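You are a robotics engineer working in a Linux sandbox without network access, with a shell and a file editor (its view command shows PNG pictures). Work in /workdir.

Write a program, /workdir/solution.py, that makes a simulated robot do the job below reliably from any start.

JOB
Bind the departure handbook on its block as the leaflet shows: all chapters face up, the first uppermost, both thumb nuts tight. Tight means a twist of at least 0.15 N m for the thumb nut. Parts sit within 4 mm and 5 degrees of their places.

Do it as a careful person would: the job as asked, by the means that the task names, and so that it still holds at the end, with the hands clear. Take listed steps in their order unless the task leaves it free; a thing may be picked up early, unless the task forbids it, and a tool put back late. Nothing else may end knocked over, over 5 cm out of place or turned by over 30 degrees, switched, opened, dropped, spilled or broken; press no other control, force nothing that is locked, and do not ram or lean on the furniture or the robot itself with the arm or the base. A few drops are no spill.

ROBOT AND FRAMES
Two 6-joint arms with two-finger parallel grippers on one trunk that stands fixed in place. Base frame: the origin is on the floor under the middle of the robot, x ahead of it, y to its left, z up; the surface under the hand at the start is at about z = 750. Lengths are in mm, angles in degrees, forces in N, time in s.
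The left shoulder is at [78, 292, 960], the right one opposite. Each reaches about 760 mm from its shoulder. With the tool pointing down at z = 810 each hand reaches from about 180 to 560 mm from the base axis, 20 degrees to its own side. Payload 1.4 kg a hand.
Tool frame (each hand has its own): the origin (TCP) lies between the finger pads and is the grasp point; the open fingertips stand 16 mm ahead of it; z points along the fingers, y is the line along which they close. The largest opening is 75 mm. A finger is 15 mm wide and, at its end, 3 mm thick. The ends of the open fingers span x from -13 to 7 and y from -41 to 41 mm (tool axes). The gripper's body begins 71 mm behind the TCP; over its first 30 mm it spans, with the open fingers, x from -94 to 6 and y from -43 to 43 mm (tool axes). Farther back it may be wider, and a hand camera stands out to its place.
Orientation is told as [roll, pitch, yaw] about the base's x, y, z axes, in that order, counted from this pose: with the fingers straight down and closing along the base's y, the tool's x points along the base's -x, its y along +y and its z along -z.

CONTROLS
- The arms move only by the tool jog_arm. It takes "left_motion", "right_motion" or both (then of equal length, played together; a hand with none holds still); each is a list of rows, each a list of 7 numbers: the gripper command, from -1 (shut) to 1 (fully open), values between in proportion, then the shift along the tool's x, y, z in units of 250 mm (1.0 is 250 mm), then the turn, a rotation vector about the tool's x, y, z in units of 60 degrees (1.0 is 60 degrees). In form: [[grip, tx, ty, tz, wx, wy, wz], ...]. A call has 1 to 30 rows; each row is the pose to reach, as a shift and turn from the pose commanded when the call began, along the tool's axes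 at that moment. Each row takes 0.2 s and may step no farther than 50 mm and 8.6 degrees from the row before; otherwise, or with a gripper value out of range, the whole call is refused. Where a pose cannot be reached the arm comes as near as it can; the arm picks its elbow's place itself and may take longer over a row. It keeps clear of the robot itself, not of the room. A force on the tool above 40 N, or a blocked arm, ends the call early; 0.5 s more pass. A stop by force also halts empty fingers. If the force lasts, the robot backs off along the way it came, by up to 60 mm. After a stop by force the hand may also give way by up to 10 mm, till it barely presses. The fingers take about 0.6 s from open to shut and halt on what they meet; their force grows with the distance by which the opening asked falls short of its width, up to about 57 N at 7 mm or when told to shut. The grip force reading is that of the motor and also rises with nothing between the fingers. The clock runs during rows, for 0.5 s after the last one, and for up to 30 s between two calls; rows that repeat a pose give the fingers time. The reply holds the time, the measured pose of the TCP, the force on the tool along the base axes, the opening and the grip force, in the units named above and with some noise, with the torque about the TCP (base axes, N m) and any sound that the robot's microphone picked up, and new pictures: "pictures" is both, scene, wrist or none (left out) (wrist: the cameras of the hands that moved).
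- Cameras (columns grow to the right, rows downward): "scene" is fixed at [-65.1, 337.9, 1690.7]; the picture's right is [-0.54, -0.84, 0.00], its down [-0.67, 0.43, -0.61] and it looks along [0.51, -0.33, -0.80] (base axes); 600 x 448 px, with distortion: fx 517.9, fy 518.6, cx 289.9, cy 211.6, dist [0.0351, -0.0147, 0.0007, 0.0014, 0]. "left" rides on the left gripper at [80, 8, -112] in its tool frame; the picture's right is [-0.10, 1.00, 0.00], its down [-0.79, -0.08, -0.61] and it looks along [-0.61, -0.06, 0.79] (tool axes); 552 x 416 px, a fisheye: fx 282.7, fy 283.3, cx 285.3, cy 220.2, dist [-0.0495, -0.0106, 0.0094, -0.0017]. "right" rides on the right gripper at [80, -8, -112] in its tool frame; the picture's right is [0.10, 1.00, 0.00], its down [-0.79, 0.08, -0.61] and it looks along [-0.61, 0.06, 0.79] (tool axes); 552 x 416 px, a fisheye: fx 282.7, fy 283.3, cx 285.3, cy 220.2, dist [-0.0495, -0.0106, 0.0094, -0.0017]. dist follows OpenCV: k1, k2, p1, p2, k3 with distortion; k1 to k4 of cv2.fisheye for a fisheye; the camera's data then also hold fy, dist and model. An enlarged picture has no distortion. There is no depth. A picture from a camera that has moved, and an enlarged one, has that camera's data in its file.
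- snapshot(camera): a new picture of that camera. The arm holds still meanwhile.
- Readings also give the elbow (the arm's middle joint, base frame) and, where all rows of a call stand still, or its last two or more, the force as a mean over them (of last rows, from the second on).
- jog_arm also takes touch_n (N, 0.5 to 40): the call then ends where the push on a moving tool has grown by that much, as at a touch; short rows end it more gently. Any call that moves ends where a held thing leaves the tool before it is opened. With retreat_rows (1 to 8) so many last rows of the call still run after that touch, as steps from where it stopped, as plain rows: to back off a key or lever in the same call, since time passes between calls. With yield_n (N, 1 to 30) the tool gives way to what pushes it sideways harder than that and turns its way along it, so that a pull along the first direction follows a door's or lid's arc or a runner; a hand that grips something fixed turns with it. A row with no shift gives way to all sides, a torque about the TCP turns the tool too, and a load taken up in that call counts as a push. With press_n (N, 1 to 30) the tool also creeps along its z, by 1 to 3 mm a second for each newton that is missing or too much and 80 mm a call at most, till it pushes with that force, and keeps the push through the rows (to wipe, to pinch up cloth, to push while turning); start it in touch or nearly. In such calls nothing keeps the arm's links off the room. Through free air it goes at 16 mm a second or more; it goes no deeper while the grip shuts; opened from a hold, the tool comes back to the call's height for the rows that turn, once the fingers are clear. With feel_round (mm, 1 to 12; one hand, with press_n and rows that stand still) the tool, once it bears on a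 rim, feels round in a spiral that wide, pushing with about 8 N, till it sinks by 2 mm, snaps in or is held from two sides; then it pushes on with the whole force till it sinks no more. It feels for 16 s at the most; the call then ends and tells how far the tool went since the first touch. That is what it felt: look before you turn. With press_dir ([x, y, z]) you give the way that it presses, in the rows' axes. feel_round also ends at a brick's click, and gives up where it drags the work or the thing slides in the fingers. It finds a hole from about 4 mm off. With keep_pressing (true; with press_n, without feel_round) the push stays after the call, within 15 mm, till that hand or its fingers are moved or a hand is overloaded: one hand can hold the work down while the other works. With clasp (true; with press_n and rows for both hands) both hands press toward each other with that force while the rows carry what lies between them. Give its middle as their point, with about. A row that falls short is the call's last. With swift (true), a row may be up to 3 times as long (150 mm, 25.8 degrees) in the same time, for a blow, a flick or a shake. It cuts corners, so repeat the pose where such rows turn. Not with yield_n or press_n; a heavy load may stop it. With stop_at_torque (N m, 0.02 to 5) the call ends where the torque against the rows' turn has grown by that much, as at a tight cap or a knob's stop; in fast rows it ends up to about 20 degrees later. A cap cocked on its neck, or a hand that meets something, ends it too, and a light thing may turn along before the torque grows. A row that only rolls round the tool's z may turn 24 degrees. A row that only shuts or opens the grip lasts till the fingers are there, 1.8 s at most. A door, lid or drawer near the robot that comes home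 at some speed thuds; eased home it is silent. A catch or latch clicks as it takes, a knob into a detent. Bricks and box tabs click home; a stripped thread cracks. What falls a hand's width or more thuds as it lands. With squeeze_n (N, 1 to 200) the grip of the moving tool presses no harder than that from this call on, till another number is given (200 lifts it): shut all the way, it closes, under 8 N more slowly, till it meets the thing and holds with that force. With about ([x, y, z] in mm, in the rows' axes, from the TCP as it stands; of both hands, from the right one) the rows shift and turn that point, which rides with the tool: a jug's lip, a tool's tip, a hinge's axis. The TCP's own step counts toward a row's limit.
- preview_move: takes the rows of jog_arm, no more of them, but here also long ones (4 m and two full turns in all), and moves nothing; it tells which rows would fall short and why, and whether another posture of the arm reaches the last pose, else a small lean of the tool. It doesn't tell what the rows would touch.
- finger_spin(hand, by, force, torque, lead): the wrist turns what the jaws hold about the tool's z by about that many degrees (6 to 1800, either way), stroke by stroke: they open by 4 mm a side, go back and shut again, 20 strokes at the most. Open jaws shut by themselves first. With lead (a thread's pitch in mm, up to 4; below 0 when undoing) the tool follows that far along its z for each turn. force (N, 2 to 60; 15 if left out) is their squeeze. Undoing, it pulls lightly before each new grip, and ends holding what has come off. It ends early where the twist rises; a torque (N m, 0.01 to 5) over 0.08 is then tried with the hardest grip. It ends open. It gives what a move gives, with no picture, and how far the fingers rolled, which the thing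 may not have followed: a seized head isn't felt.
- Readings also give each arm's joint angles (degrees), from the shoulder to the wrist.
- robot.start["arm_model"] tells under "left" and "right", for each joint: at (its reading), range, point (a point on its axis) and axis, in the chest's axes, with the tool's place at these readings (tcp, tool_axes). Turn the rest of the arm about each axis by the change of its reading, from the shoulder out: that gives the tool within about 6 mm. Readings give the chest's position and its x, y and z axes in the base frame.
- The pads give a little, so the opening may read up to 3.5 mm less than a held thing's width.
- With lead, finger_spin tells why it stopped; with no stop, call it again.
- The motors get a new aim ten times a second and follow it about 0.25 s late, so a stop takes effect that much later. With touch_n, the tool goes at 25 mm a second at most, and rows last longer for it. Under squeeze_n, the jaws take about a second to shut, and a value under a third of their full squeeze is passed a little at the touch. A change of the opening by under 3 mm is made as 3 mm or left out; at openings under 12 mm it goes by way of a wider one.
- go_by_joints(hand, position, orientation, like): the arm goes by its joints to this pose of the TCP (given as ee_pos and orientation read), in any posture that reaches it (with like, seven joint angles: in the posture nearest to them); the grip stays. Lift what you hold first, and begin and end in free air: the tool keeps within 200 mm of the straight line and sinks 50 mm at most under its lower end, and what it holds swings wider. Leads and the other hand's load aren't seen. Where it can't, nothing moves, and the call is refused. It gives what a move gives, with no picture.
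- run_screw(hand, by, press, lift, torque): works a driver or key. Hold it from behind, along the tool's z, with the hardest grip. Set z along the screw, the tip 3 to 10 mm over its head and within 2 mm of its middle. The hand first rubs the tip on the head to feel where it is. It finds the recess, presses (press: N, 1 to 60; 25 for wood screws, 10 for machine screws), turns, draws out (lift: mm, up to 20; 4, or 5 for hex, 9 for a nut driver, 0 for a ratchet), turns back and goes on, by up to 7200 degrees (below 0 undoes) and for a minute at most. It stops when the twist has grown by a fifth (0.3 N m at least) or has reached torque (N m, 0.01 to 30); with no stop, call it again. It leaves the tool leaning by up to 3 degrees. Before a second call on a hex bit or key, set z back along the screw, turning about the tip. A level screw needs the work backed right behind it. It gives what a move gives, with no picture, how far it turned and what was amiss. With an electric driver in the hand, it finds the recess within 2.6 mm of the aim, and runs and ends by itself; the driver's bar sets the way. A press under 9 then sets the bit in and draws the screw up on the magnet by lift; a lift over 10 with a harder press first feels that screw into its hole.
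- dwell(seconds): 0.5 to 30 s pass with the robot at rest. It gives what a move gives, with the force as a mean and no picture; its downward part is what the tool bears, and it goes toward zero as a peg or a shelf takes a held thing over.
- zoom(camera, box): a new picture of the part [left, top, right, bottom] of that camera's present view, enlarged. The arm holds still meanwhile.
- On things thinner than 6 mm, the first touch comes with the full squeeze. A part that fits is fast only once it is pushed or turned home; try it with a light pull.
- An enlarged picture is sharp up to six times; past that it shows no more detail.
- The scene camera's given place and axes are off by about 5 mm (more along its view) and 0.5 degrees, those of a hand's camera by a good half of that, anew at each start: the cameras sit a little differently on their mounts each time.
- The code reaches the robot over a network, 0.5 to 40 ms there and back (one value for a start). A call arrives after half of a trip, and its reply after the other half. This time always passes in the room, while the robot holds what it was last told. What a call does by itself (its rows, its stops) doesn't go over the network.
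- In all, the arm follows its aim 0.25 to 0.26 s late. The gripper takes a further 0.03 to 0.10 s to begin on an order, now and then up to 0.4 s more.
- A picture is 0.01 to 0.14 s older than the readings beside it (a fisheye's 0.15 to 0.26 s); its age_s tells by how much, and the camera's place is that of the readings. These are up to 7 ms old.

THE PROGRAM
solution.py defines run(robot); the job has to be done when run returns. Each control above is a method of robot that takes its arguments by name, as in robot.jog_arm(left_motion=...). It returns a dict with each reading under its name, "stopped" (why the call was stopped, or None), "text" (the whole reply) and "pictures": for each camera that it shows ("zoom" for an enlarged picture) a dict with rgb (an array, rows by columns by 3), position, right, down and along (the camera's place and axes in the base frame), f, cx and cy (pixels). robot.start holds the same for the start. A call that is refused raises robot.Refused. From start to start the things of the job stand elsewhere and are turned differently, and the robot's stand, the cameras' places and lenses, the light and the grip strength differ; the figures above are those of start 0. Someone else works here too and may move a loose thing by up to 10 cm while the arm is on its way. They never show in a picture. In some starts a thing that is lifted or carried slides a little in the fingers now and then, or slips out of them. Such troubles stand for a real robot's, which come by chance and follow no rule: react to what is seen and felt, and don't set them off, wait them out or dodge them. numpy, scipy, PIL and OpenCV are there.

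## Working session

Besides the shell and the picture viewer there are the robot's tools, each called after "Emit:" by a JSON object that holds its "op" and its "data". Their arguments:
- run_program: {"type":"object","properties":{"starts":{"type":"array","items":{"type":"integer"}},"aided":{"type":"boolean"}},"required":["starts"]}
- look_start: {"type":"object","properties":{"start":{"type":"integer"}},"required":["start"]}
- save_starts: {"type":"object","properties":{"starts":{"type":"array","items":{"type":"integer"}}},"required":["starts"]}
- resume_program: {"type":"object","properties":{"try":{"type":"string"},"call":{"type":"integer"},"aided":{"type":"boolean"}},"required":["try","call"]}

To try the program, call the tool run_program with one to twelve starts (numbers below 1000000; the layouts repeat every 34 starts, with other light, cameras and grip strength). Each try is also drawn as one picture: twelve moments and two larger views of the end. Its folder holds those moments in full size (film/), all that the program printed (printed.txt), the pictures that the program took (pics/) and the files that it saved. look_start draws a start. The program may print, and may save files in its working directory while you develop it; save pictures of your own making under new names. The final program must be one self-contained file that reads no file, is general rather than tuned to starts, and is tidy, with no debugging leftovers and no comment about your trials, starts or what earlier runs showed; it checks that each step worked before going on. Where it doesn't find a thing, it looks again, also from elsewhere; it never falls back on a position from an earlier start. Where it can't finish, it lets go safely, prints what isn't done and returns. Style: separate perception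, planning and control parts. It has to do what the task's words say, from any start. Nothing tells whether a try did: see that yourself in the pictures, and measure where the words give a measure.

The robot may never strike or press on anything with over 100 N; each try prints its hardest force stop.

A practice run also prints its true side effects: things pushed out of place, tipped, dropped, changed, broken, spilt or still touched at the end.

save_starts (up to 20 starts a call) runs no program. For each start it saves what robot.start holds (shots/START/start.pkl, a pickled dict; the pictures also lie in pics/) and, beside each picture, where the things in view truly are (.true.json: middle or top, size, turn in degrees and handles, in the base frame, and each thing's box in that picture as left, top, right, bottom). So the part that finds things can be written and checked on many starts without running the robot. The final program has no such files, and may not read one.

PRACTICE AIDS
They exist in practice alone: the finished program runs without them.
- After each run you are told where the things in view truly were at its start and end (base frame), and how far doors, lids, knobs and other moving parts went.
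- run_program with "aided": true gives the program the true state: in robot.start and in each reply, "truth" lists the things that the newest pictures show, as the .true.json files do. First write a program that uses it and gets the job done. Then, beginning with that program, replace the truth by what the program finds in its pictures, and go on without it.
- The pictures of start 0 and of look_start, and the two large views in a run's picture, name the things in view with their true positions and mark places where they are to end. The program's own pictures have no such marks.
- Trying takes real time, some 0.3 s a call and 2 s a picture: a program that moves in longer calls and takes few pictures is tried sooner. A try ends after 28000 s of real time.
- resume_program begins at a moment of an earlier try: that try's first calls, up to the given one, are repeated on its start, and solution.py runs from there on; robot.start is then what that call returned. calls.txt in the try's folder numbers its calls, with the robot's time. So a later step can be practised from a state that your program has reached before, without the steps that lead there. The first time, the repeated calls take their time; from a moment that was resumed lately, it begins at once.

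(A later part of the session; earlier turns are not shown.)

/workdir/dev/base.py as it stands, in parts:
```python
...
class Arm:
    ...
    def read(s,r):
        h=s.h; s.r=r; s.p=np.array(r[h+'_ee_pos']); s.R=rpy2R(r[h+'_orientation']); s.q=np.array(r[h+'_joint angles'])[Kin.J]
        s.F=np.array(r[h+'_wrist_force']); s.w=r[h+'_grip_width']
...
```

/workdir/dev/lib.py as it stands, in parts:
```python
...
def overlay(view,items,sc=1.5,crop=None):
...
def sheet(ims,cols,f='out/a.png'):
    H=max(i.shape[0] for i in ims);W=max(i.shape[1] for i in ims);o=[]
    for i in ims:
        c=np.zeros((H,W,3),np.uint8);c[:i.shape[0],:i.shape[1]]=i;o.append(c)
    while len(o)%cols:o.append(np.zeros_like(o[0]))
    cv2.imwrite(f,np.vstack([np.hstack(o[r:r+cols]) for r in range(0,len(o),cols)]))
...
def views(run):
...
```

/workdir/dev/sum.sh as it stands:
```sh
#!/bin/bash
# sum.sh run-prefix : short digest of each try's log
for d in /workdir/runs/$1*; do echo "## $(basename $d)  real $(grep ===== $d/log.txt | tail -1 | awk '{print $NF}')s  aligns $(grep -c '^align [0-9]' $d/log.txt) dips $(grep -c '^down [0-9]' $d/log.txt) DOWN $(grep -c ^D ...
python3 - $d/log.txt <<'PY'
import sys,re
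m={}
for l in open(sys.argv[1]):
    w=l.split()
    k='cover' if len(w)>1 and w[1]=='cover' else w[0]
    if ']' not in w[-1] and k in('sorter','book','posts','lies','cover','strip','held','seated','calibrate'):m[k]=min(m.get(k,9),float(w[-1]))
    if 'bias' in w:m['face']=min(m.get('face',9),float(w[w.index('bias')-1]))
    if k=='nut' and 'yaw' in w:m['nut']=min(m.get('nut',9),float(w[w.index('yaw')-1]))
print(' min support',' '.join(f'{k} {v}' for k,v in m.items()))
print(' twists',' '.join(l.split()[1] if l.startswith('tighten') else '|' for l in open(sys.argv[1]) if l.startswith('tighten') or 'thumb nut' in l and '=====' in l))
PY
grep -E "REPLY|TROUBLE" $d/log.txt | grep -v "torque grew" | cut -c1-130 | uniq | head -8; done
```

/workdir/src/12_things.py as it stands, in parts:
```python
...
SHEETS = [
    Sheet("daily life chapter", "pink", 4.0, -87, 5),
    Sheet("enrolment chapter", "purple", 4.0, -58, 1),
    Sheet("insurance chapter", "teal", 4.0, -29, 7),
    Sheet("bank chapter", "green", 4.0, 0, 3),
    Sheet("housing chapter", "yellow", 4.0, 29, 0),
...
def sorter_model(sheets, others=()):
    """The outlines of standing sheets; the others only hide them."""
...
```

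Emit:
{"op": "run_program", "data": {"starts": [36,66,55,41,69,49,37,95,52,38,43,48]}}

```text
start 36: the program ran to its end; ended at 959 s after 530 calls; force stops 0; side effects: none; picture: runs/030_start36/film.png
truly, at the start (base frame, mm): daily life chapter middle [374.0, -243.0, 835.0], turned 132.0 degrees; enrolment chapter middle [374.0, -123.0, 835.0], turned 121.0 degrees; insurance chapter middle [374.0, -303.0, 835.0], turned 106.0 degrees; bank chapter middle [374.0, -183.0, 835.0], turned 90.0 degrees; housing chapter middle [374.0, -93.0, 835.0], turned 73.0 degrees; flight chapter middle [374.0, -273.0, 835.0], turned 59.0 degrees; visa chapter middle [374.0, -153.0, 835.0], turned 48.0 degrees; front cover middle [374.0, -213.0, 830.0], turned 90.0 degrees; clamping strip middle [444.0, 408.0, 772.0], turned -100.0 degrees; thumb nut middle [308.0, 403.0, 757.0], turned -158.0 degrees; thumb nut middle [442.0, 341.0, 757.0], turned -45.0 degrees; back cover middle [408.0, 219.0, 835.0], turned -90.0 degrees; binding block middle [408.0, 220.0, 782.0], turned -90.0 degrees; chapter sorter middle [374.0, -198.0, 778.0], turned -90.0 degrees
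truly, at the end (base frame, mm): daily life chapter middle [405.0, 213.0, 815.0], turned -91.0 degrees; enrolment chapter middle [406.0, 214.0, 819.0], turned -91.0 degrees; insurance chapter middle [406.0, 213.0, 823.0], turned -91.0 degrees; bank chapter middle [406.0, 214.0, 827.0], turned -91.0 degrees; housing chapter middle [406.0, 213.0, 831.0], turned -91.0 degrees; flight chapter middle [406.0, 214.0, 835.0], turned -91.0 degrees; visa chapter middle [406.0, 213.0, 839.0], turned -91.0 degrees; front cover middle [405.0, 219.0, 842.0], turned -92.0 degrees; clamping strip middle [408.0, 280.0, 846.0], turned -90.0 degrees; thumb nut middle [448.0, 280.0, 855.0], turned -160.0 degrees; thumb nut middle [368.0, 281.0, 855.0], turned -82.0 degrees; fastener board middle [448.0, 433.0, 760.0], turned -100.0 degrees; back cover middle [408.0, 219.0, 835.0], turned -90.0 degrees; binding block middle [408.0, 220.0, 782.0], turned -90.0 degrees; chapter sorter middle [374.0, -199.0, 778.0], turned -90.0 degrees
Could not screw on the far thumb nut at try 1: the left arm was stopped: stopped in row 12 (left hand): the held thing left the tool; the commanded pose is now the measured one
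The handbook is bound.

start 66: the program ran to its end; ended at 139 s after 95 calls; force stops 0; side effects: none; picture: runs/030_start66/film.png
truly, at the start (base frame, mm): daily life chapter middle [429.0, -289.0, 835.0], turned 131.0 degrees; enrolment chapter middle [431.0, -169.0, 835.0], turned 120.0 degrees; insurance chapter middle [428.0, -348.0, 835.0], turned 106.0 degrees; bank chapter middle [430.0, -229.0, 835.0], turned 89.0 degrees; housing chapter middle [432.0, -139.0, 835.0], turned 72.0 degrees; flight chapter middle [429.0, -319.0, 835.0], turned 58.0 degrees; visa chapter middle [431.0, -199.0, 835.0], turned 47.0 degrees; front cover middle [430.0, -259.0, 830.0], turned 89.0 degrees; clamping strip middle [491.0, 361.0, 772.0], turned -123.0 degrees; thumb nut middle [387.0, 385.0, 762.0], turned -32.0 degrees; thumb nut middle [563.0, 419.0, 762.0], turned -108.0 degrees; back cover middle [458.0, 169.0, 835.0], turned -90.0 degrees; binding block middle [458.0, 170.0, 782.0], turned -90.0 degrees; chapter sorter middle [430.0, -244.0, 778.0], turned -91.0 degrees
truly, at the end (base frame, mm): daily life chapter middle [456.0, 162.0, 815.0], turned -90.0 degrees; enrolment chapter middle [431.0, -169.0, 835.0], turned 93.0 degrees; insurance chapter middle [428.0, -349.0, 835.0], turned 91.0 degrees; bank chapter middle [430.0, -229.0, 835.0], turned 89.0 degrees; housing chapter middle [432.0, -139.0, 835.0], turned 86.0 degrees; flight chapter middle [429.0, -319.0, 835.0], turned 84.0 degrees; visa chapter middle [431.0, -199.0, 835.0], turned 81.0 degrees; front cover middle [430.0, -259.0, 830.0], turned 89.0 degrees; clamping strip middle [491.0, 361.0, 772.0], turned -123.0 degrees; thumb nut middle [387.0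, 385.0, 762.0], turned -32.0 degrees; thumb nut middle [563.0, 419.0, 762.0], turned -108.0 degrees; chapter sorter middle [430.0, -244.0, 778.0], turned -91.0 degrees; fastener board middle [505.0, 382.0, 760.0], turned -123.0 degrees; back cover middle [457.0, 169.0, 835.0], turned -90.0 degrees; binding block middle [458.0, 170.0, 782.0], turned -90.0 degrees
Could not put on the enrolment chapter at try 1: the enrolment chapter is not seen in its slot
Could not put on the enrolment chapter at try 2: the enrolment chapter is not seen in its slot
Could not put on the enrolment chapter at try 3: the enrolment chapter is not seen in its slot
Could not put on the enrolment chapter at try 4: the enrolment chapter is not seen in its slot
Could not put on the enrolment chapter at try 5: the enrolment chapter is not seen in its slot
Not done: put on the enrolment chapter; put on the insurance chapter; put on the bank chapter; put on the housing chapter; put on the flight chapter; put on the visa chapter; put on the front cover; take the right hand away; put on the clamping strip; screw on the near thumb nut; screw on the far thumb nut; try both thumb nuts again

start 55: the program ran to its end; ended at 418 s after 263 calls; force stops 0; side effects: none; picture: runs/030_start55/film.png
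truly, at the start (base frame, mm): daily life chapter middle [482.0, -243.0, 835.0], turned 125.0 degrees; enrolment chapter middle [496.0, -124.0, 835.0], turned 114.0 degrees; insurance chapter middle [475.0, -302.0, 835.0], turned 100.0 degrees; bank chapter middle [489.0, -183.0, 835.0], turned 83.0 degrees; housing chapter middle [499.0, -94.0, 835.0], turned 67.0 degrees; flight chapter middle [478.0, -273.0, 835.0], turned 53.0 degrees; visa chapter middle [492.0, -153.0, 835.0], turned 42.0 degrees; front cover middle [485.0, -213.0, 830.0], turned 83.0 degrees; clamping strip middle [548.0, 373.0, 772.0], turned -89.0 degrees; thumb nut middle [448.0, 426.0, 765.0], turned -140.0 degrees; thumb nut middle [620.0, 468.0, 757.0], turned -60.0 degrees; back cover middle [508.0, 219.0, 835.0], turned -90.0 degrees; binding block middle [508.0, 220.0, 782.0], turned -90.0 degrees; chapter sorter middle [487.0, -198.0, 778.0], turned -97.0 degrees; fastener board middle [548.0, 398.0, 760.0], turned -89.0 degrees
truly, at the end (base frame, mm): daily life chapter middle [506.0, 214.0, 815.0], turned -91.0 degrees; enrolment chapter middle [506.0, 213.0, 819.0], turned -91.0 degrees; insurance chapter middle [506.0, 213.0, 823.0], turned -91.0 degrees; bank chapter middle [506.0, 214.0, 827.0], turned -91.0 degrees; housing chapter middle [506.0, 213.0, 831.0], turned -91.0 degrees; flight chapter middle [506.0, 214.0, 835.0], turned -91.0 degrees; visa chapter middle [505.0, 213.0, 839.0], turned -91.0 degrees; front cover middle [505.0, 218.0, 843.0], turned -91.0 degrees; clamping strip middle [548.0, 373.0, 772.0], turned -89.0 degrees; thumb nut middle [620.0, 468.0, 757.0], turned -60.0 degrees; back cover middle [508.0, 218.0, 835.0], turned -90.0 degrees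; binding block middle [508.0, 220.0, 782.0], turned -90.0 degrees; leaflet middle [808.0, 237.0, 883.0], turned -79.0 degrees; fastener board middle [548.0, 398.0, 760.0], turned -89.0 degrees; chapter sorter middle [487.0, -198.0, 778.0], turned -97.0 degrees
Could not take the right hand away at try 1: the right arm does not reach far enough
Could not take the right hand away at try 2: the right arm does not reach far enough
Could not take the right hand away at try 3: the right arm does not reach far enough
Could not take the right hand away at try 4: the right arm does not reach far enough
Could not take the right hand away at try 5: the right arm does not reach far enough
Could not park the right hand: the right arm does not reach far enough
Not done: take the right hand away; put on the clamping strip; screw on the near thumb nut; screw on the far thumb nut; try both thumb nuts again

start 41: the program ran to its end; ended at 850 s after 484 calls; force stops 0; side effects: none; picture: runs/030_start41/film.png
truly, at the start (base frame, mm): daily life chapter middle [392.0, -296.0, 835.0], turned 130.0 degrees; enrolment chapter middle [396.0, -176.0, 835.0], turned 119.0 degrees; insurance chapter middle [391.0, -355.0, 835.0], turned 105.0 degrees; bank chapter middle [394.0, -236.0, 835.0], turned 88.0 degrees; housing chapter middle [396.0, -146.0, 835.0], turned 72.0 degrees; flight chapter middle [392.0, -326.0, 835.0], turned 58.0 degrees; visa chapter middle [395.0, -206.0, 835.0], turned 47.0 degrees; front cover middle [393.0, -266.0, 830.0], turned 88.0 degrees; clamping strip middle [442.0, 316.0, 772.0], turned -100.0 degrees; thumb nut middle [371.0, 429.0, 757.0], turned 98.0 degrees; thumb nut middle [461.0, 428.0, 757.0], turned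 -19.0 degrees; back cover middle [408.0, 169.0, 835.0], turned -90.0 degrees; binding block middle [408.0, 170.0, 782.0], turned -90.0 degrees; chapter sorter middle [394.0, -251.0, 778.0], turned -92.0 degrees; fastener board middle [446.0, 340.0, 760.0], turned -100.0 degrees
truly, at the end (base frame, mm): daily life chapter middle [406.0, 164.0, 815.0], turned -91.0 degrees; enrolment chapter middle [406.0, 164.0, 819.0], turned -91.0 degrees; insurance chapter middle [407.0, 164.0, 823.0], turned -91.0 degrees; bank chapter middle [406.0, 164.0, 827.0], turned -91.0 degrees; housing chapter middle [407.0, 164.0, 831.0], turned -91.0 degrees; flight chapter middle [406.0, 164.0, 835.0], turned -91.0 degrees; visa chapter middle [406.0, 163.0, 839.0], turned -92.0 degrees; front cover middle [406.0, 169.0, 842.0], turned -92.0 degrees; clamping strip middle [408.0, 231.0, 846.0], turned -91.0 degrees; thumb nut middle [448.0, 231.0, 855.0], turned 53.0 degrees; thumb nut middle [368.0, 231.0, 855.0], turned -30.0 degrees; fastener board middle [446.0, 340.0, 760.0], turned -100.0 degrees; chapter sorter middle [393.0, -251.0, 778.0], turned -92.0 degrees; back cover middle [408.0, 169.0, 835.0], turned -90.0 degrees; binding block middle [408.0, 170.0, 782.0], turned -90.0 degrees
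The handbook is bound.

start 69: the program ran to its end; ended at 916 s after 503 calls; force stops 0; side effects: none; picture: runs/030_start69/film.png
truly, at the start (base frame, mm): daily life chapter middle [439.0, -242.0, 835.0], turned 122.0 degrees; enrolment chapter middle [460.0, -123.0, 835.0], turned 111.0 degrees; insurance chapter middle [429.0, -301.0, 835.0], turned 97.0 degrees; bank chapter middle [449.0, -183.0, 835.0], turned 80.0 degrees; housing chapter middle [465.0, -94.0, 835.0], turned 64.0 degrees; flight chapter middle [434.0, -271.0, 835.0], turned 49.0 degrees; visa chapter middle [454.0, -153.0, 835.0], turned 38.0 degrees; front cover middle [444.0, -212.0, 830.0], turned 80.0 degrees; clamping strip middle [460.0, 369.0, 772.0], turned -99.0 degrees; thumb nut middle [531.0, 429.0, 765.0], turned 46.0 degrees; thumb nut middle [563.0, 478.0, 757.0], turned -178.0 degrees; back cover middle [458.0, 219.0, 835.0], turned -90.0 degrees; binding block middle [458.0, 220.0, 782.0], turned -90.0 degrees; fastener board middle [463.0, 394.0, 760.0], turned -99.0 degrees; chapter sorter middle [447.0, -198.0, 778.0], turned -100.0 degrees
truly, at the end (base frame, mm): daily life chapter middle [456.0, 214.0, 815.0], turned -91.0 degrees; enrolment chapter middle [456.0, 214.0, 819.0], turned -91.0 degrees; insurance chapter middle [456.0, 214.0, 823.0], turned -91.0 degrees; bank chapter middle [456.0, 213.0, 827.0], turned -91.0 degrees; housing chapter middle [456.0, 214.0, 831.0], turned -91.0 degrees; flight chapter middle [456.0, 214.0, 835.0], turned -91.0 degrees; visa chapter middle [456.0, 214.0, 839.0], turned -91.0 degrees; front cover middle [456.0, 219.0, 842.0], turned -91.0 degrees; clamping strip middle [459.0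, 281.0, 846.0], turned -91.0 degrees; thumb nut middle [498.0, 280.0, 855.0], turned -30.0 degrees; thumb nut middle [418.0, 281.0, 855.0], turned 58.0 degrees; fastener board middle [464.0, 394.0, 760.0], turned -99.0 degrees; back cover middle [458.0, 219.0, 835.0], turned -90.0 degrees; binding block middle [458.0, 220.0, 782.0], turned -90.0 degrees; chapter sorter middle [447.0, -198.0, 778.0], turned -100.0 degrees
Could not screw on the far thumb nut at try 1: the fingers missed the thumb nut
The handbook is bound.

start 49: the program ran to its end; ended at 332 s after 209 calls; force stops 0; side effects: none; picture: runs/030_start49/film.png
truly, at the start (base frame, mm): daily life chapter middle [406.0, -395.0, 835.0], turned 119.0 degrees; enrolment chapter middle [432.0, -278.0, 835.0], turned 108.0 degrees; insurance chapter middle [393.0, -454.0, 835.0], turned 94.0 degrees; bank chapter middle [419.0, -337.0, 835.0], turned 77.0 degrees; housing chapter middle [439.0, -249.0, 835.0], turned 61.0 degrees; flight chapter middle [399.0, -425.0, 835.0], turned 47.0 degrees; visa chapter middle [426.0, -308.0, 835.0], turned 36.0 degrees; front cover middle [413.0, -366.0, 830.0], turned 77.0 degrees; clamping strip middle [416.0, 261.0, 772.0], turned -102.0 degrees; thumb nut middle [434.0, 191.0, 757.0], turned -62.0 degrees; thumb nut middle [504.0, 284.0, 765.0], turned -170.0 degrees; fastener board middle [421.0, 286.0, 760.0], turned -102.0 degrees; back cover middle [408.0, 69.0, 835.0], turned -90.0 degrees; binding block middle [408.0, 70.0, 782.0], turned -90.0 degrees; chapter sorter middle [416.0, -352.0, 778.0], turned -103.0 degrees
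truly, at the end (base frame, mm): daily life chapter middle [406.0, 63.0, 815.0], turned -91.0 degrees; enrolment chapter middle [406.0, 63.0, 819.0], turned -91.0 degrees; insurance chapter middle [405.0, 63.0, 823.0], turned -91.0 degrees; bank chapter middle [406.0, 63.0, 827.0], turned -91.0 degrees; housing chapter middle [405.0, 63.0, 831.0], turned -91.0 degrees; flight chapter middle [405.0, 63.0, 835.0], turned -91.0 degrees; visa chapter middle [426.0, -349.0, 872.0], turned -103.0 degrees; front cover middle [412.0, -368.0, 830.0], turned -103.0 degrees; clamping strip middle [416.0, 261.0, 772.0], turned -102.0 degrees; thumb nut middle [434.0, 191.0, 757.0], turned -62.0 degrees; thumb nut middle [504.0, 284.0, 765.0], turned -170.0 degrees; chapter sorter middle [416.0, -352.0, 778.0], turned -103.0 degrees; fastener board middle [421.0, 286.0, 760.0], turned -102.0 degrees; back cover middle [407.0, 68.0, 835.0], turned -90.0 degrees; binding block middle [408.0, 70.0, 782.0], turned -90.0 degrees
Could not put on the visa chapter at try 1: the right arm was stopped: stopped in row 9 (right hand): the held thing left the tool; the commanded pose is now the measured one
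Could not put on the visa chapter at try 2: the visa chapter is not seen in its slot
Could not put on the visa chapter at try 3: the sorter is not found
Could not put on the visa chapter at try 4: the sorter is not found
Could not put on the visa chapter at try 5: the sorter is not found
Not done: put on the visa chapter; put on the front cover; take the right hand away; put on the clamping strip; screw on the near thumb nut; screw on the far thumb nut; try both thumb nuts again

start 37: the program ran to its end; ended at 1038 s after 617 calls; force stops 0; side effects: none; picture: runs/030_start37/film.png
truly, at the start (base frame, mm): daily life chapter middle [397.0, -349.0, 835.0], turned 122.0 degrees; enrolment chapter middle [418.0, -230.0, 835.0], turned 111.0 degrees; insurance chapter middle [386.0, -408.0, 835.0], turned 97.0 degrees; bank chapter middle [407.0, -290.0, 835.0], turned 80.0 degrees; housing chapter middle [423.0, -201.0, 835.0], turned 63.0 degrees; flight chapter middle [392.0, -378.0, 835.0], turned 49.0 degrees; visa chapter middle [412.0, -260.0, 835.0], turned 38.0 degrees; front cover middle [402.0, -319.0, 830.0], turned 80.0 degrees; clamping strip middle [429.0, 274.0, 772.0], turned -95.0 degrees; thumb nut middle [352.0, 379.0, 757.0], turned -149.0 degrees; thumb nut middle [497.0, 376.0, 757.0], turned -158.0 degrees; back cover middle [408.0, 119.0, 835.0], turned -90.0 degrees; binding block middle [408.0, 120.0, 782.0], turned -90.0 degrees; chapter sorter middle [405.0, -305.0, 778.0], turned -100.0 degrees; fastener board middle [431.0, 299.0, 760.0], turned -95.0 degrees
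truly, at the end (base frame, mm): daily life chapter middle [406.0, 113.0, 815.0], turned -91.0 degrees; enrolment chapter middle [406.0, 113.0, 819.0], turned -91.0 degrees; insurance chapter middle [407.0, 114.0, 823.0], turned -91.0 degrees; bank chapter middle [406.0, 113.0, 827.0], turned -92.0 degrees; housing chapter middle [406.0, 113.0, 831.0], turned -91.0 degrees; flight chapter middle [407.0, 114.0, 835.0], turned -91.0 degrees; visa chapter middle [406.0, 114.0, 839.0], turned -91.0 degrees; front cover middle [406.0, 119.0, 842.0], turned -92.0 degrees; clamping strip middle [409.0, 180.0, 846.0], turned -90.0 degrees; thumb nut middle [449.0, 180.0, 855.0], turned 80.0 degrees; thumb nut middle [369.0, 181.0, 855.0], turned 127.0 degrees; chapter sorter middle [405.0, -305.0, 778.0], turned -100.0 degrees; fastener board middle [431.0, 299.0, 760.0], turned -95.0 degrees; back cover middle [408.0, 119.0, 835.0], turned -91.0 degrees; binding block middle [408.0, 120.0, 782.0], turned -90.0 degrees
Could not put on the bank chapter at try 1: the right arm was stopped: stopped in row 6 (right hand): the held thing left the tool; the commanded pose is now the measured one
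Could not put on the flight chapter at try 1: the flight chapter does not go onto the posts
The handbook is bound.

start 95: the program ran to its end; ended at 1027 s after 591 calls; force stops 0; side effects: none; picture: runs/030_start95/film.png
truly, at the start (base frame, mm): daily life chapter middle [416.0, -336.0, 835.0], turned 136.0 degrees; enrolment chapter middle [407.0, -217.0, 835.0], turned 125.0 degrees; insurance chapter middle [421.0, -396.0, 835.0], turned 111.0 degrees; bank chapter middle [412.0, -276.0, 835.0], turned 95.0 degrees; housing chapter middle [404.0, -187.0, 835.0], turned 78.0 degrees; flight chapter middle [419.0, -366.0, 835.0], turned 64.0 degrees; visa chapter middle [409.0, -246.0, 835.0], turned 53.0 degrees; front cover middle [414.0, -306.0, 830.0], turned 95.0 degrees; clamping strip middle [395.0, 304.0, 772.0], turned -92.0 degrees; thumb nut middle [346.0, 340.0, 765.0], turned 178.0 degrees; thumb nut middle [320.0, 243.0, 757.0], turned 98.0 degrees; back cover middle [408.0, 119.0, 835.0], turned -90.0 degrees; binding block middle [408.0, 120.0, 782.0], turned -90.0 degrees; chapter sorter middle [413.0, -292.0, 778.0], turned -85.0 degrees; fastener board middle [396.0, 329.0, 760.0], turned -92.0 degrees
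truly, at the end (base frame, mm): daily life chapter middle [407.0, 114.0, 815.0], turned -91.0 degrees; enrolment chapter middle [406.0, 114.0, 819.0], turned -91.0 degrees; insurance chapter middle [406.0, 113.0, 823.0], turned -91.0 degrees; bank chapter middle [406.0, 114.0, 827.0], turned -91.0 degrees; housing chapter middle [406.0, 113.0, 831.0], turned -91.0 degrees; flight chapter middle [406.0, 113.0, 835.0], turned -91.0 degrees; visa chapter middle [406.0, 114.0, 839.0], turned -91.0 degrees; front cover middle [406.0, 119.0, 842.0], turned -92.0 degrees; clamping strip middle [408.0, 181.0, 846.0], turned -91.0 degrees; thumb nut middle [368.0, 181.0, 855.0], turned 138.0 degrees; thumb nut middle [448.0, 180.0, 855.0], turned 53.0 degrees; fastener board middle [396.0, 329.0, 760.0], turned -92.0 degrees; chapter sorter middle [413.0, -292.0, 778.0], turned -85.0 degrees; back cover middle [408.0, 119.0, 835.0], turned -90.0 degrees; binding block middle [408.0, 120.0, 782.0], turned -90.0 degrees
Could not screw on the near thumb nut at try 1: the left arm was stopped: stopped in row 8 (left hand): the held thing left the tool; the commanded pose is now the measured one
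Could not screw on the near thumb nut at try 2: the left arm was stopped: stopped in row 12 (left hand): the held thing left the tool; the commanded pose is now the measured one
Could not screw on the far thumb nut at try 1: the thumb nut is not where it was seen
Could not screw on the far thumb nut at try 2: the left arm was stopped: stopped in row 10 (left hand): the held thing left the tool; the commanded pose is now the measured one
The handbook is bound.

start 52: the program ran to its end; ended at 1058 s after 605 calls; force stops 0; side effects: none; picture: runs/030_start52/film.png
truly, at the start (base frame, mm): daily life chapter middle [490.0, -295.0, 835.0], turned 120.0 degrees; enrolment chapter middle [514.0, -177.0, 835.0], turned 109.0 degrees; insurance chapter middle [478.0, -354.0, 835.0], turned 95.0 degrees; bank chapter middle [502.0, -236.0, 835.0], turned 79.0 degrees; housing chapter middle [520.0, -148.0, 835.0], turned 62.0 degrees; flight chapter middle [484.0, -324.0, 835.0], turned 48.0 degrees; visa chapter middle [508.0, -207.0, 835.0], turned 37.0 degrees; front cover middle [496.0, -265.0, 830.0], turned 79.0 degrees; clamping strip middle [572.0, 355.0, 772.0], turned -62.0 degrees; thumb nut middle [453.0, 350.0, 762.0], turned -50.0 degrees; thumb nut middle [605.0, 416.0, 765.0], turned 24.0 degrees; back cover middle [508.0, 169.0, 835.0], turned -90.0 degrees; binding block middle [508.0, 170.0, 782.0], turned -90.0 degrees; chapter sorter middle [499.0, -251.0, 778.0], turned -101.0 degrees
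truly, at the end (base frame, mm): daily life chapter middle [506.0, 164.0, 815.0], turned -91.0 degrees; enrolment chapter middle [506.0, 164.0, 819.0], turned -91.0 degrees; insurance chapter middle [506.0, 164.0, 823.0], turned -91.0 degrees; bank chapter middle [506.0, 164.0, 827.0], turned -91.0 degrees; housing chapter middle [506.0, 164.0, 831.0], turned -91.0 degrees; flight chapter middle [506.0, 164.0, 835.0], turned -91.0 degrees; visa chapter middle [506.0, 164.0, 839.0], turned -91.0 degrees; front cover middle [506.0, 169.0, 842.0], turned -91.0 degrees; clamping strip middle [507.0, 231.0, 846.0], turned -90.0 degrees; thumb nut middle [468.0, 231.0, 855.0], turned -58.0 degrees; thumb nut middle [548.0, 231.0, 855.0], turned -29.0 degrees; chapter sorter middle [499.0, -251.0, 778.0], turned -101.0 degrees; fastener board middle [561.0, 377.0, 760.0], turned -62.0 degrees; back cover middle [508.0, 169.0, 835.0], turned -90.0 degrees; binding block middle [508.0, 170.0, 782.0], turned -90.0 degrees
Could not put on the clamping strip at try 1: the left arm does not reach [576. 353. 800.]
The handbook is bound.

start 38: the program ran to its end; ended at 992 s after 568 calls; force stops 0; side effects: none; picture: runs/030_start38/film.png
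truly, at the start (base frame, mm): daily life chapter middle [496.0, -294.0, 835.0], turned 146.0 degrees; enrolment chapter middle [466.0, -178.0, 835.0], turned 135.0 degrees; insurance chapter middle [510.0, -353.0, 835.0], turned 121.0 degrees; bank chapter middle [481.0, -236.0, 835.0], turned 104.0 degrees; housing chapter middle [459.0, -149.0, 835.0], turned 88.0 degrees; flight chapter middle [503.0, -324.0, 835.0], turned 74.0 degrees; visa chapter middle [473.0, -207.0, 835.0], turned 63.0 degrees; front cover middle [488.0, -265.0, 830.0], turned 104.0 degrees; clamping strip middle [475.0, 330.0, 772.0], turned -85.0 degrees; thumb nut middle [473.0, 397.0, 765.0], turned -16.0 degrees; thumb nut middle [368.0, 406.0, 763.0], turned 46.0 degrees; back cover middle [458.0, 169.0, 835.0], turned -90.0 degrees; binding block middle [458.0, 170.0, 782.0], turned -90.0 degrees; fastener board middle [473.0, 354.0, 760.0], turned -85.0 degrees; chapter sorter middle [485.0, -251.0, 778.0], turned -76.0 degrees
truly, at the end (base frame, mm): daily life chapter middle [456.0, 164.0, 815.0], turned -91.0 degrees; enrolment chapter middle [456.0, 164.0, 819.0], turned -91.0 degrees; insurance chapter middle [456.0, 164.0, 823.0], turned -91.0 degrees; bank chapter middle [456.0, 164.0, 827.0], turned -91.0 degrees; housing chapter middle [456.0, 164.0, 831.0], turned -91.0 degrees; flight chapter middle [456.0, 163.0, 835.0], turned -91.0 degrees; visa chapter middle [456.0, 163.0, 839.0], turned -91.0 degrees; front cover middle [456.0, 169.0, 842.0], turned -92.0 degrees; clamping strip middle [458.0, 230.0, 846.0], turned -90.0 degrees; thumb nut middle [418.0, 231.0, 855.0], turned -55.0 degrees; thumb nut middle [498.0, 231.0, 855.0], turned -35.0 degrees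; fastener board middle [473.0, 354.0, 760.0], turned -85.0 degrees; chapter sorter middle [485.0, -251.0, 778.0], turned -76.0 degrees; back cover middle [458.0, 169.0, 835.0], turned -90.0 degrees; binding block middle [458.0, 170.0, 782.0], turned -90.0 degrees
Could not put on the flight chapter at try 1: the right arm was stopped: stopped in row 6 (right hand): the held thing left the tool; the commanded pose is now the measured one
Could not screw on the near thumb nut at try 1: the fingers missed the thumb nut
The handbook is bound.

start 43: the program ran to its end; ended at 1062 s after 638 calls; force stops 0; side effects: none; picture: runs/030_start43/film.png
truly, at the start (base frame, mm): daily life chapter middle [445.0, -290.0, 835.0], turned 133.0 degrees; enrolment chapter middle [442.0, -170.0, 835.0], turned 122.0 degrees; insurance chapter middle [446.0, -350.0, 835.0], turned 108.0 degrees; bank chapter middle [444.0, -230.0, 835.0], turned 91.0 degrees; housing chapter middle [442.0, -140.0, 835.0], turned 75.0 degrees; flight chapter middle [446.0, -320.0, 835.0], turned 61.0 degrees; visa chapter middle [443.0, -200.0, 835.0], turned 50.0 degrees; front cover middle [444.0, -260.0, 830.0], turned 91.0 degrees; clamping strip middle [408.0, 335.0, 772.0], turned -90.0 degrees; thumb nut middle [366.0, 435.0, 757.0], turned 156.0 degrees; thumb nut middle [306.0, 291.0, 757.0], turned 144.0 degrees; back cover middle [408.0, 169.0, 835.0], turned -90.0 degrees; binding block middle [408.0, 170.0, 782.0], turned -90.0 degrees; chapter sorter middle [444.0, -246.0, 778.0], turned -89.0 degrees; fastener board middle [408.0, 360.0, 760.0], turned -90.0 degrees
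truly, at the end (base frame, mm): daily life chapter middle [406.0, 164.0, 815.0], turned -91.0 degrees; enrolment chapter middle [406.0, 164.0, 819.0], turned -91.0 degrees; insurance chapter middle [406.0, 164.0, 823.0], turned -91.0 degrees; bank chapter middle [406.0, 164.0, 827.0], turned -91.0 degrees; housing chapter middle [406.0, 164.0, 831.0], turned -91.0 degrees; flight chapter middle [405.0, 164.0, 835.0], turned -91.0 degrees; visa chapter middle [406.0, 164.0, 839.0], turned -91.0 degrees; front cover middle [406.0, 169.0, 843.0], turned -91.0 degrees; clamping strip middle [408.0, 231.0, 846.0], turned -90.0 degrees; thumb nut middle [368.0, 231.0, 855.0], turned -164.0 degrees; thumb nut middle [448.0, 231.0, 855.0], turned 118.0 degrees; fastener board middle [408.0, 360.0, 760.0], turned -90.0 degrees; chapter sorter middle [444.0, -246.0, 778.0], turned -89.0 degrees; back cover middle [408.0, 169.0, 835.0], turned -90.0 degrees; binding block middle [408.0, 170.0, 782.0], turned -90.0 degrees
Could not put on the visa chapter at try 1: the visa chapter does not go onto the posts
Could not screw on the near thumb nut at try 1: the thumb nut is not where it was seen
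Could not screw on the far thumb nut at try 1: the fingers missed the thumb nut
The handbook is bound.

start 48: the program ran to its end; ended at 965 s after 546 calls; force stops 0; side effects: none; picture: runs/030_start48/film.png
truly, at the start (base frame, mm): daily life chapter middle [478.0, -245.0, 835.0], turned 132.0 degrees; enrolment chapter middle [478.0, -125.0, 835.0], turned 121.0 degrees; insurance chapter middle [478.0, -305.0, 835.0], turned 107.0 degrees; bank chapter middle [478.0, -185.0, 835.0], turned 90.0 degrees; housing chapter middle [478.0, -95.0, 835.0], turned 73.0 degrees; flight chapter middle [478.0, -275.0, 835.0], turned 59.0 degrees; visa chapter middle [478.0, -155.0, 835.0], turned 48.0 degrees; front cover middle [478.0, -215.0, 830.0], turned 90.0 degrees; clamping strip middle [440.0, 395.0, 772.0], turned -89.0 degrees; thumb nut middle [516.0, 469.0, 765.0], turned 3.0 degrees; back cover middle [458.0, 219.0, 835.0], turned -90.0 degrees; binding block middle [458.0, 220.0, 782.0], turned -90.0 degrees; fastener board middle [439.0, 420.0, 760.0], turned -89.0 degrees; chapter sorter middle [478.0, -200.0, 778.0], turned -90.0 degrees
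truly, at the end (base frame, mm): daily life chapter middle [457.0, 213.0, 815.0], turned -91.0 degrees; enrolment chapter middle [456.0, 214.0, 819.0], turned -91.0 degrees; insurance chapter middle [456.0, 214.0, 823.0], turned -91.0 degrees; bank chapter middle [458.0, 214.0, 827.0], turned -91.0 degrees; housing chapter middle [457.0, 214.0, 831.0], turned -91.0 degrees; flight chapter middle [457.0, 214.0, 835.0], turned -91.0 degrees; visa chapter middle [456.0, 213.0, 839.0], turned -91.0 degrees; front cover middle [456.0, 219.0, 842.0], turned -92.0 degrees; clamping strip middle [459.0, 280.0, 846.0], turned -91.0 degrees; thumb nut middle [499.0, 280.0, 855.0], turned -155.0 degrees; thumb nut middle [419.0, 281.0, 855.0], turned -1.0 degrees; fastener board middle [439.0, 420.0, 760.0], turned -89.0 degrees; back cover middle [458.0, 219.0, 835.0], turned -90.0 degrees; binding block middle [458.0, 220.0, 782.0], turned -90.0 degrees; chapter sorter middle [478.0, -200.0, 778.0], turned -90.0 degrees
The handbook is bound.
```

```bash
cd /workdir; dev/sum.sh 030 | cut -c1-190
```

```text
## 030_start36  real 2173s  aligns 23 dips 8 DOWN 3 strokes 22
 min support calibrate 0.9 sorter 0.76 book 0.97 posts 1.05 face 0.92 lies 0.83 strip 0.97 cover 0.75 held 0.69 nut 0.95 seated 0.85
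 twists | 0.17 0.26 0.31 | 0.25 0.38 | 0.19 0.19 0.21 0.34 0.26 0.32
REPLY 849.6 stopped in row 12 (left hand): the held thing left the tool; the commanded pose is now the measured one
TROUBLE the left arm was stopped: stopped in row 12 (left hand): the held thing left the tool; the commanded pose is now the measu
## 030_start37  real 2446s  aligns 46 dips 27 DOWN 3 strokes 24
 min support calibrate 0.91 sorter 0.66 book 0.97 posts 0.87 face 0.87 lies 0.0 strip 0.96 cover 0.73 held 0.85 nut 0.94 seated 0.83
 twists | 0.24 0.28 | 0.15 0.22 0.28 | 0.11 0.15 0.27 0.39 0.15 0.27 0.31
REPLY 170.8 stopped in row 6 (right hand): the held thing left the tool; the commanded pose is now the measured one
TROUBLE the right arm was stopped: stopped in row 6 (right hand): the held thing left the tool; the commanded pose is now the meas
TROUBLE the flight chapter does not go onto the posts
## 030_start38  real 2340s  aligns 29 dips 9 DOWN 3 strokes 21
 min support calibrate 0.82 sorter 0.61 book 0.97 posts 1.0 face 0.86 lies 0.0 strip 0.93 cover 0.72 held 0.83 nut 0.83 seated 0.79
 twists | 0.16 0.1 0.13 0.24 0.27 | 0.17 0.15 0.26 0.35 | 0.13 0.18 0.22 0.27 0.23 0.33
REPLY 274.1 stopped in row 6 (right hand): the held thing left the tool; the commanded pose is now the measured one
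TROUBLE the right arm was stopped: stopped in row 6 (right hand): the held thing left the tool; the commanded pose is now the meas
TROUBLE the fingers missed the thumb nut
## 030_start41  real 2003s  aligns 18 dips 8 DOWN 3 strokes 21
 min support calibrate 0.85 sorter 0.75 book 0.99 posts 0.94 face 0.92 lies 0.85 strip 0.96 cover 0.73 held 0.76 nut 0.94 seated 0.89
 twists | 0.16 0.21 0.22 0.33 | 0.18 0.31 | 0.2 0.25 0.31 0.15 0.29
## 030_start43  real 2522s  aligns 66 dips 21 DOWN 3 strokes 21
 min support calibrate 0.79 sorter 0.62 book 0.97 posts 0.83 face 0.87 lies 0.0 strip 0.96 cover 0.73 held 0.74 nut 0.95 seated 0.8
 twists | 0.32 | 0.28 | 0.3 0.2 0.26 0.35
TROUBLE the visa chapter does not go onto the posts
TROUBLE the thumb nut is not where it was seen
TROUBLE the fingers missed the thumb nut
## 030_start48  real 2369s  aligns 15 dips 9 DOWN 8 strokes 23
 min support calibrate 0.91 sorter 0.78 book 0.99 posts 0.9 face 0.92 lies 0.82 strip 0.97 cover 0.74 held 0.76 nut 0.94 seated 0.82
 twists | 0.26 0.27 | 0.13 0.1 0.36 | 0.05 0.04 0.46 0.42
## 030_start49  real 522s  aligns 12 dips 6 DOWN 0 strokes 0
 min support calibrate 0.89 sorter 0.21 book 0.81 posts 0.97 face 0.95 lies 0.0
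 twists 
REPLY 277.5 stopped in row 9 (right hand): the held thing left the tool; the commanded pose is now the measured one
TROUBLE the right arm was stopped: stopped in row 9 (right hand): the held thing left the tool; the commanded pose is now the meas
TROUBLE the visa chapter is not seen in its slot
TROUBLE the sorter is not found
## 030_start52  real 2341s  aligns 32 dips 16 DOWN 3 strokes 24
 min support calibrate 0.9 sorter 0.71 book 0.99 posts 1.02 face 0.9 lies 0.85 strip 0.49 cover 0.73 held 0.81 nut 0.84 seated 0.88
 twists | 0.19 0.27 | 0.21 0.29 | 0.16 0.27 0.12 0.31 0.13 0.2 0.26 0.26
TROUBLE the left arm does not reach [576. 353. 800.]
## 030_start55  real 842s  aligns 32 dips 10 DOWN 0 strokes 0
 min support calibrate 0.93 sorter 0.57 book 0.97 posts 0.91 face 0.75 lies 0.77
 twists 
TROUBLE the right arm does not reach far enough
## 030_start66  real 108s  aligns 3 dips 1 DOWN 0 strokes 0
 min support calibrate 0.8 sorter 0.16 book 0.96 posts 1.05 face 0.94 lies 0.0
 twists 
TROUBLE the enrolment chapter is not seen in its slot
## 030_start69  real 2125s  aligns 17 dips 8 DOWN 3 strokes 21
 min support calibrate 0.94 sorter 0.51 book 0.97 posts 0.98 face 0.63 lies 0.78 strip 0.95 cover 0.72 held 0.81 nut 0.91 seated 0.82
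 twists | 0.22 0.29 | 0.27 0.31 | 0.09 0.17 0.23 0.27 0.19 0.31
TROUBLE the fingers missed the thumb nut
## 030_start95  real 2275s  aligns 31 dips 8 DOWN 3 strokes 21
 min support calibrate 0.87 sorter 0.58 book 0.97 posts 0.94 face 0.85 lies 0.86 strip 0.97 cover 0.7 held 0.75 nut 0.86 seated 0.21
 twists | 0.23 0.17 0.32 | 0.26 0.31 | 0.19 0.18 0.3 0.2 0.1 0.33
REPLY 456.4 stopped in row 8 (left hand): the held thing left the tool; the commanded pose is now the measured one
TROUBLE the left arm was stopped: stopped in row 8 (left hand): the held thing left the tool; the commanded pose is now the measur
REPLY 636.8 stopped in row 12 (left hand): the held thing left the tool; the commanded pose is now the measured one
TROUBLE the left arm was stopped: stopped in row 12 (left hand): the held thing left the tool; the commanded pose is now the measu
TROUBLE the thumb nut is not where it was seen
REPLY 921.3 stopped in row 10 (left hand): the held thing left the tool; the commanded pose is now the measured one
TROUBLE the left arm was stopped: stopped in row 10 (left hand): the held thing left the tool; the commanded pose is now the measu
```

View /workdir/runs/030_start49/film.png

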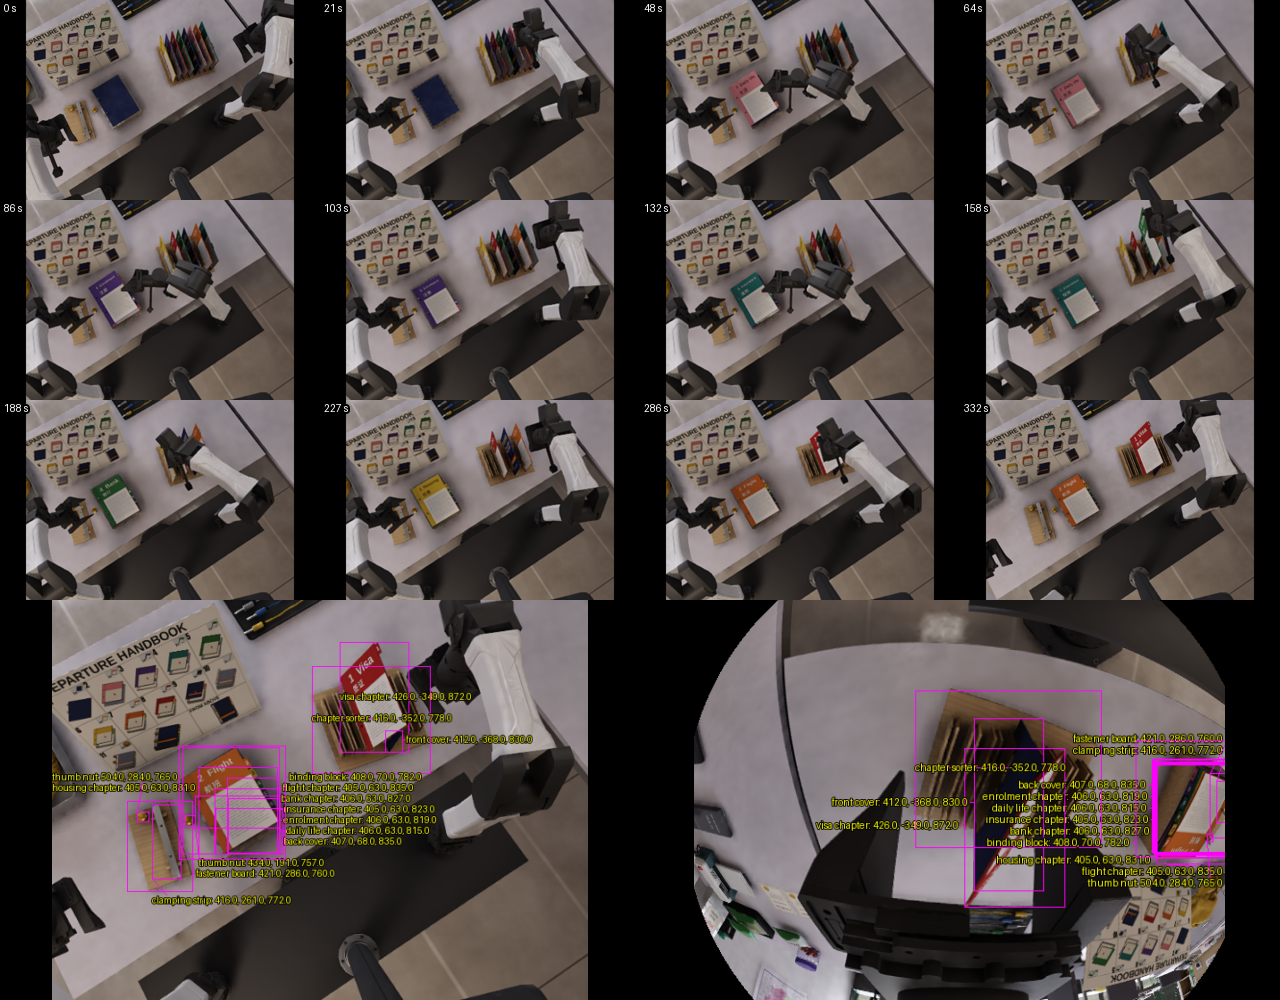

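```bash
cd /workdir && grep -n "^sorter" runs/030_start66/log.txt | cut -c1-150 | head -8; cat > dev/t15.py <<'E'
exec(open('/workdir/dev/lib.py').read())
V=views('030_start66');ims=[]
for v in [v for v in V if v.tag in('rlook','rpre') and 'S' in v.n][2:4]:
    ims.append(overlay(v,[(sorter_model(SHEETS[1:]),v.n['S'])],1.4))
sheet(ims,2)
E
python3 dev/t15.py
```

```text
3:sorter [438.1 -241. 907.4] [0.3 -2.4 -0.9] 0.77
9:sorter [431.9 -245.9 907.8] [-0.4 0.1 -1.3] 0.8 [-0. -0.1 -0.4] [-0. 0.1 -0. ] 0.98
10:sorter [428.3 -244.3 911.5] [0.1 0.4 -1.4] 0.63 [0. -0.1 -0.1] [-0. -0.1 0.2] 0.79
26:sorter [429.2 -239.4 906.2] [1.2 0.6 -1.2] 0.86 [-0. 0.1 -0.2] [0.1 -0. 0.1] 0.96
27:sorter [427.5 -239.7 912.7] [0. -0.4 -1.1] 0.52 [0. 0.3 -0.1] [-0. 0. 0.2] 0.16
32:sorter [432.5 -244. 905.2] [-0.7 -0.4 -1. ] 0.76
33:sorter [431.5 -238.2 907.9] [0.5 -0.2 -1.2] 0.85 [0. 0. -0.1] [0.1 0. 0.1] 0.89
34:sorter [427.2 -239.3 911.8] [0.1 0.2 -1.1] 0.53 [0. 0.3 -0.1] [-0. 0. 0.2] 0.19
```

View /workdir/out/a.png

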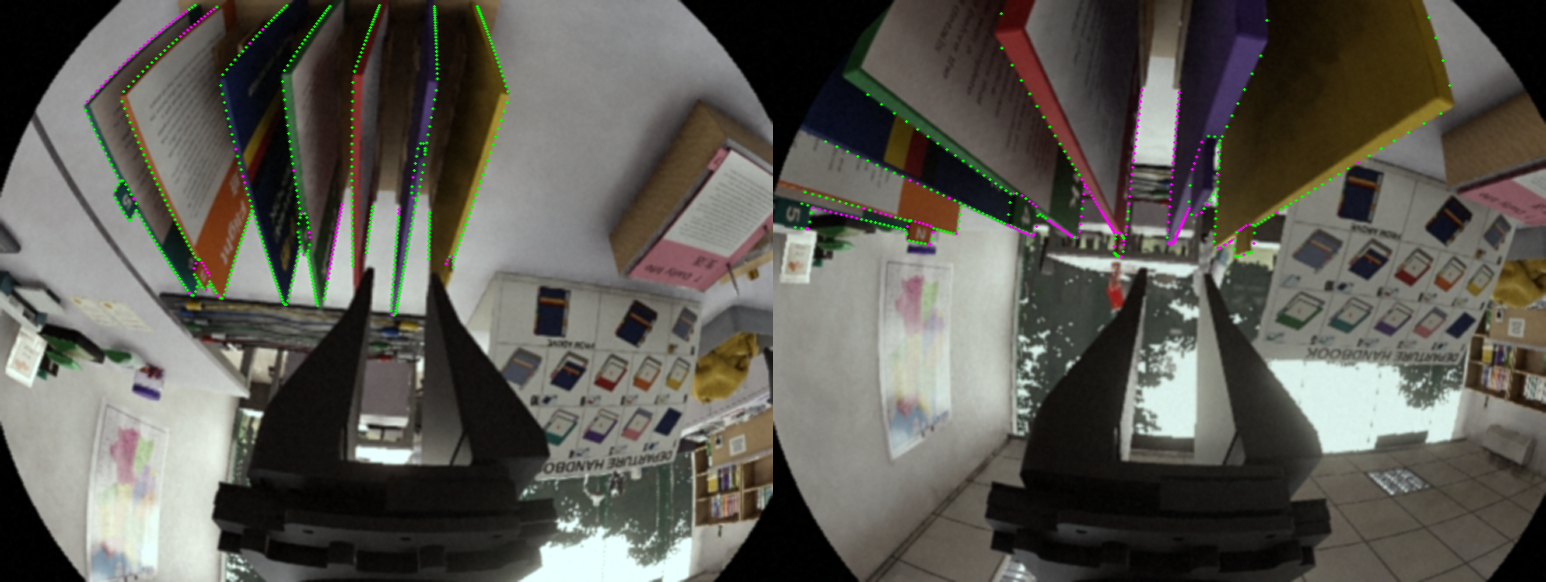

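```bash
cd /workdir && cat > dev/t15.py <<'E'
exec(open('/workdir/dev/lib.py').read())
V=views('030_start49');ims=[]
print([(i,v.tag) for i,v in enumerate(V)][-36:])
R=[v for v in V if v.tag in('rlook',) and 'S' in v.n]
L=[v for v in V if v.tag=='locate']
ims=[overlay(v,[],1.4) for v in (R[-2],R[-1],L[2])]
V=views('030_start41');ims.append(overlay([v for v in V if v.tag=='rlook'][-1],[],1.4))
sheet(ims,2)
E
python3 dev/t15.py
```

```text
[(50, 'rpre'), (51, 'hover'), (52, 'posts'), (53, 'align'), (54, 'align'), (55, 'down'), (56, 'check'), (57, 'posts'), (58, 'rlook'), (59, 'rpre'), (60, 'rpre'), (61, 'posts'), (62, 'check'), (63, 'posts'), (64, 'rlook'), (65, 'rlook'), (66, 'posts'), (67, 'check'), (68, 'posts'), (69, 'locate'), (70, 'locate'), (71, 'locate'), (72, 'locate'), (73, 'posts'), (74, 'check'), (75, 'posts'), (76, 'locate'), (77, 'locate'), (78, 'locate'), (79, 'locate'), (80, 'posts'), (81, 'check'), (82, 'posts'), (83, 'locate'), (84, 'locate'), (85, 'locate')]
```

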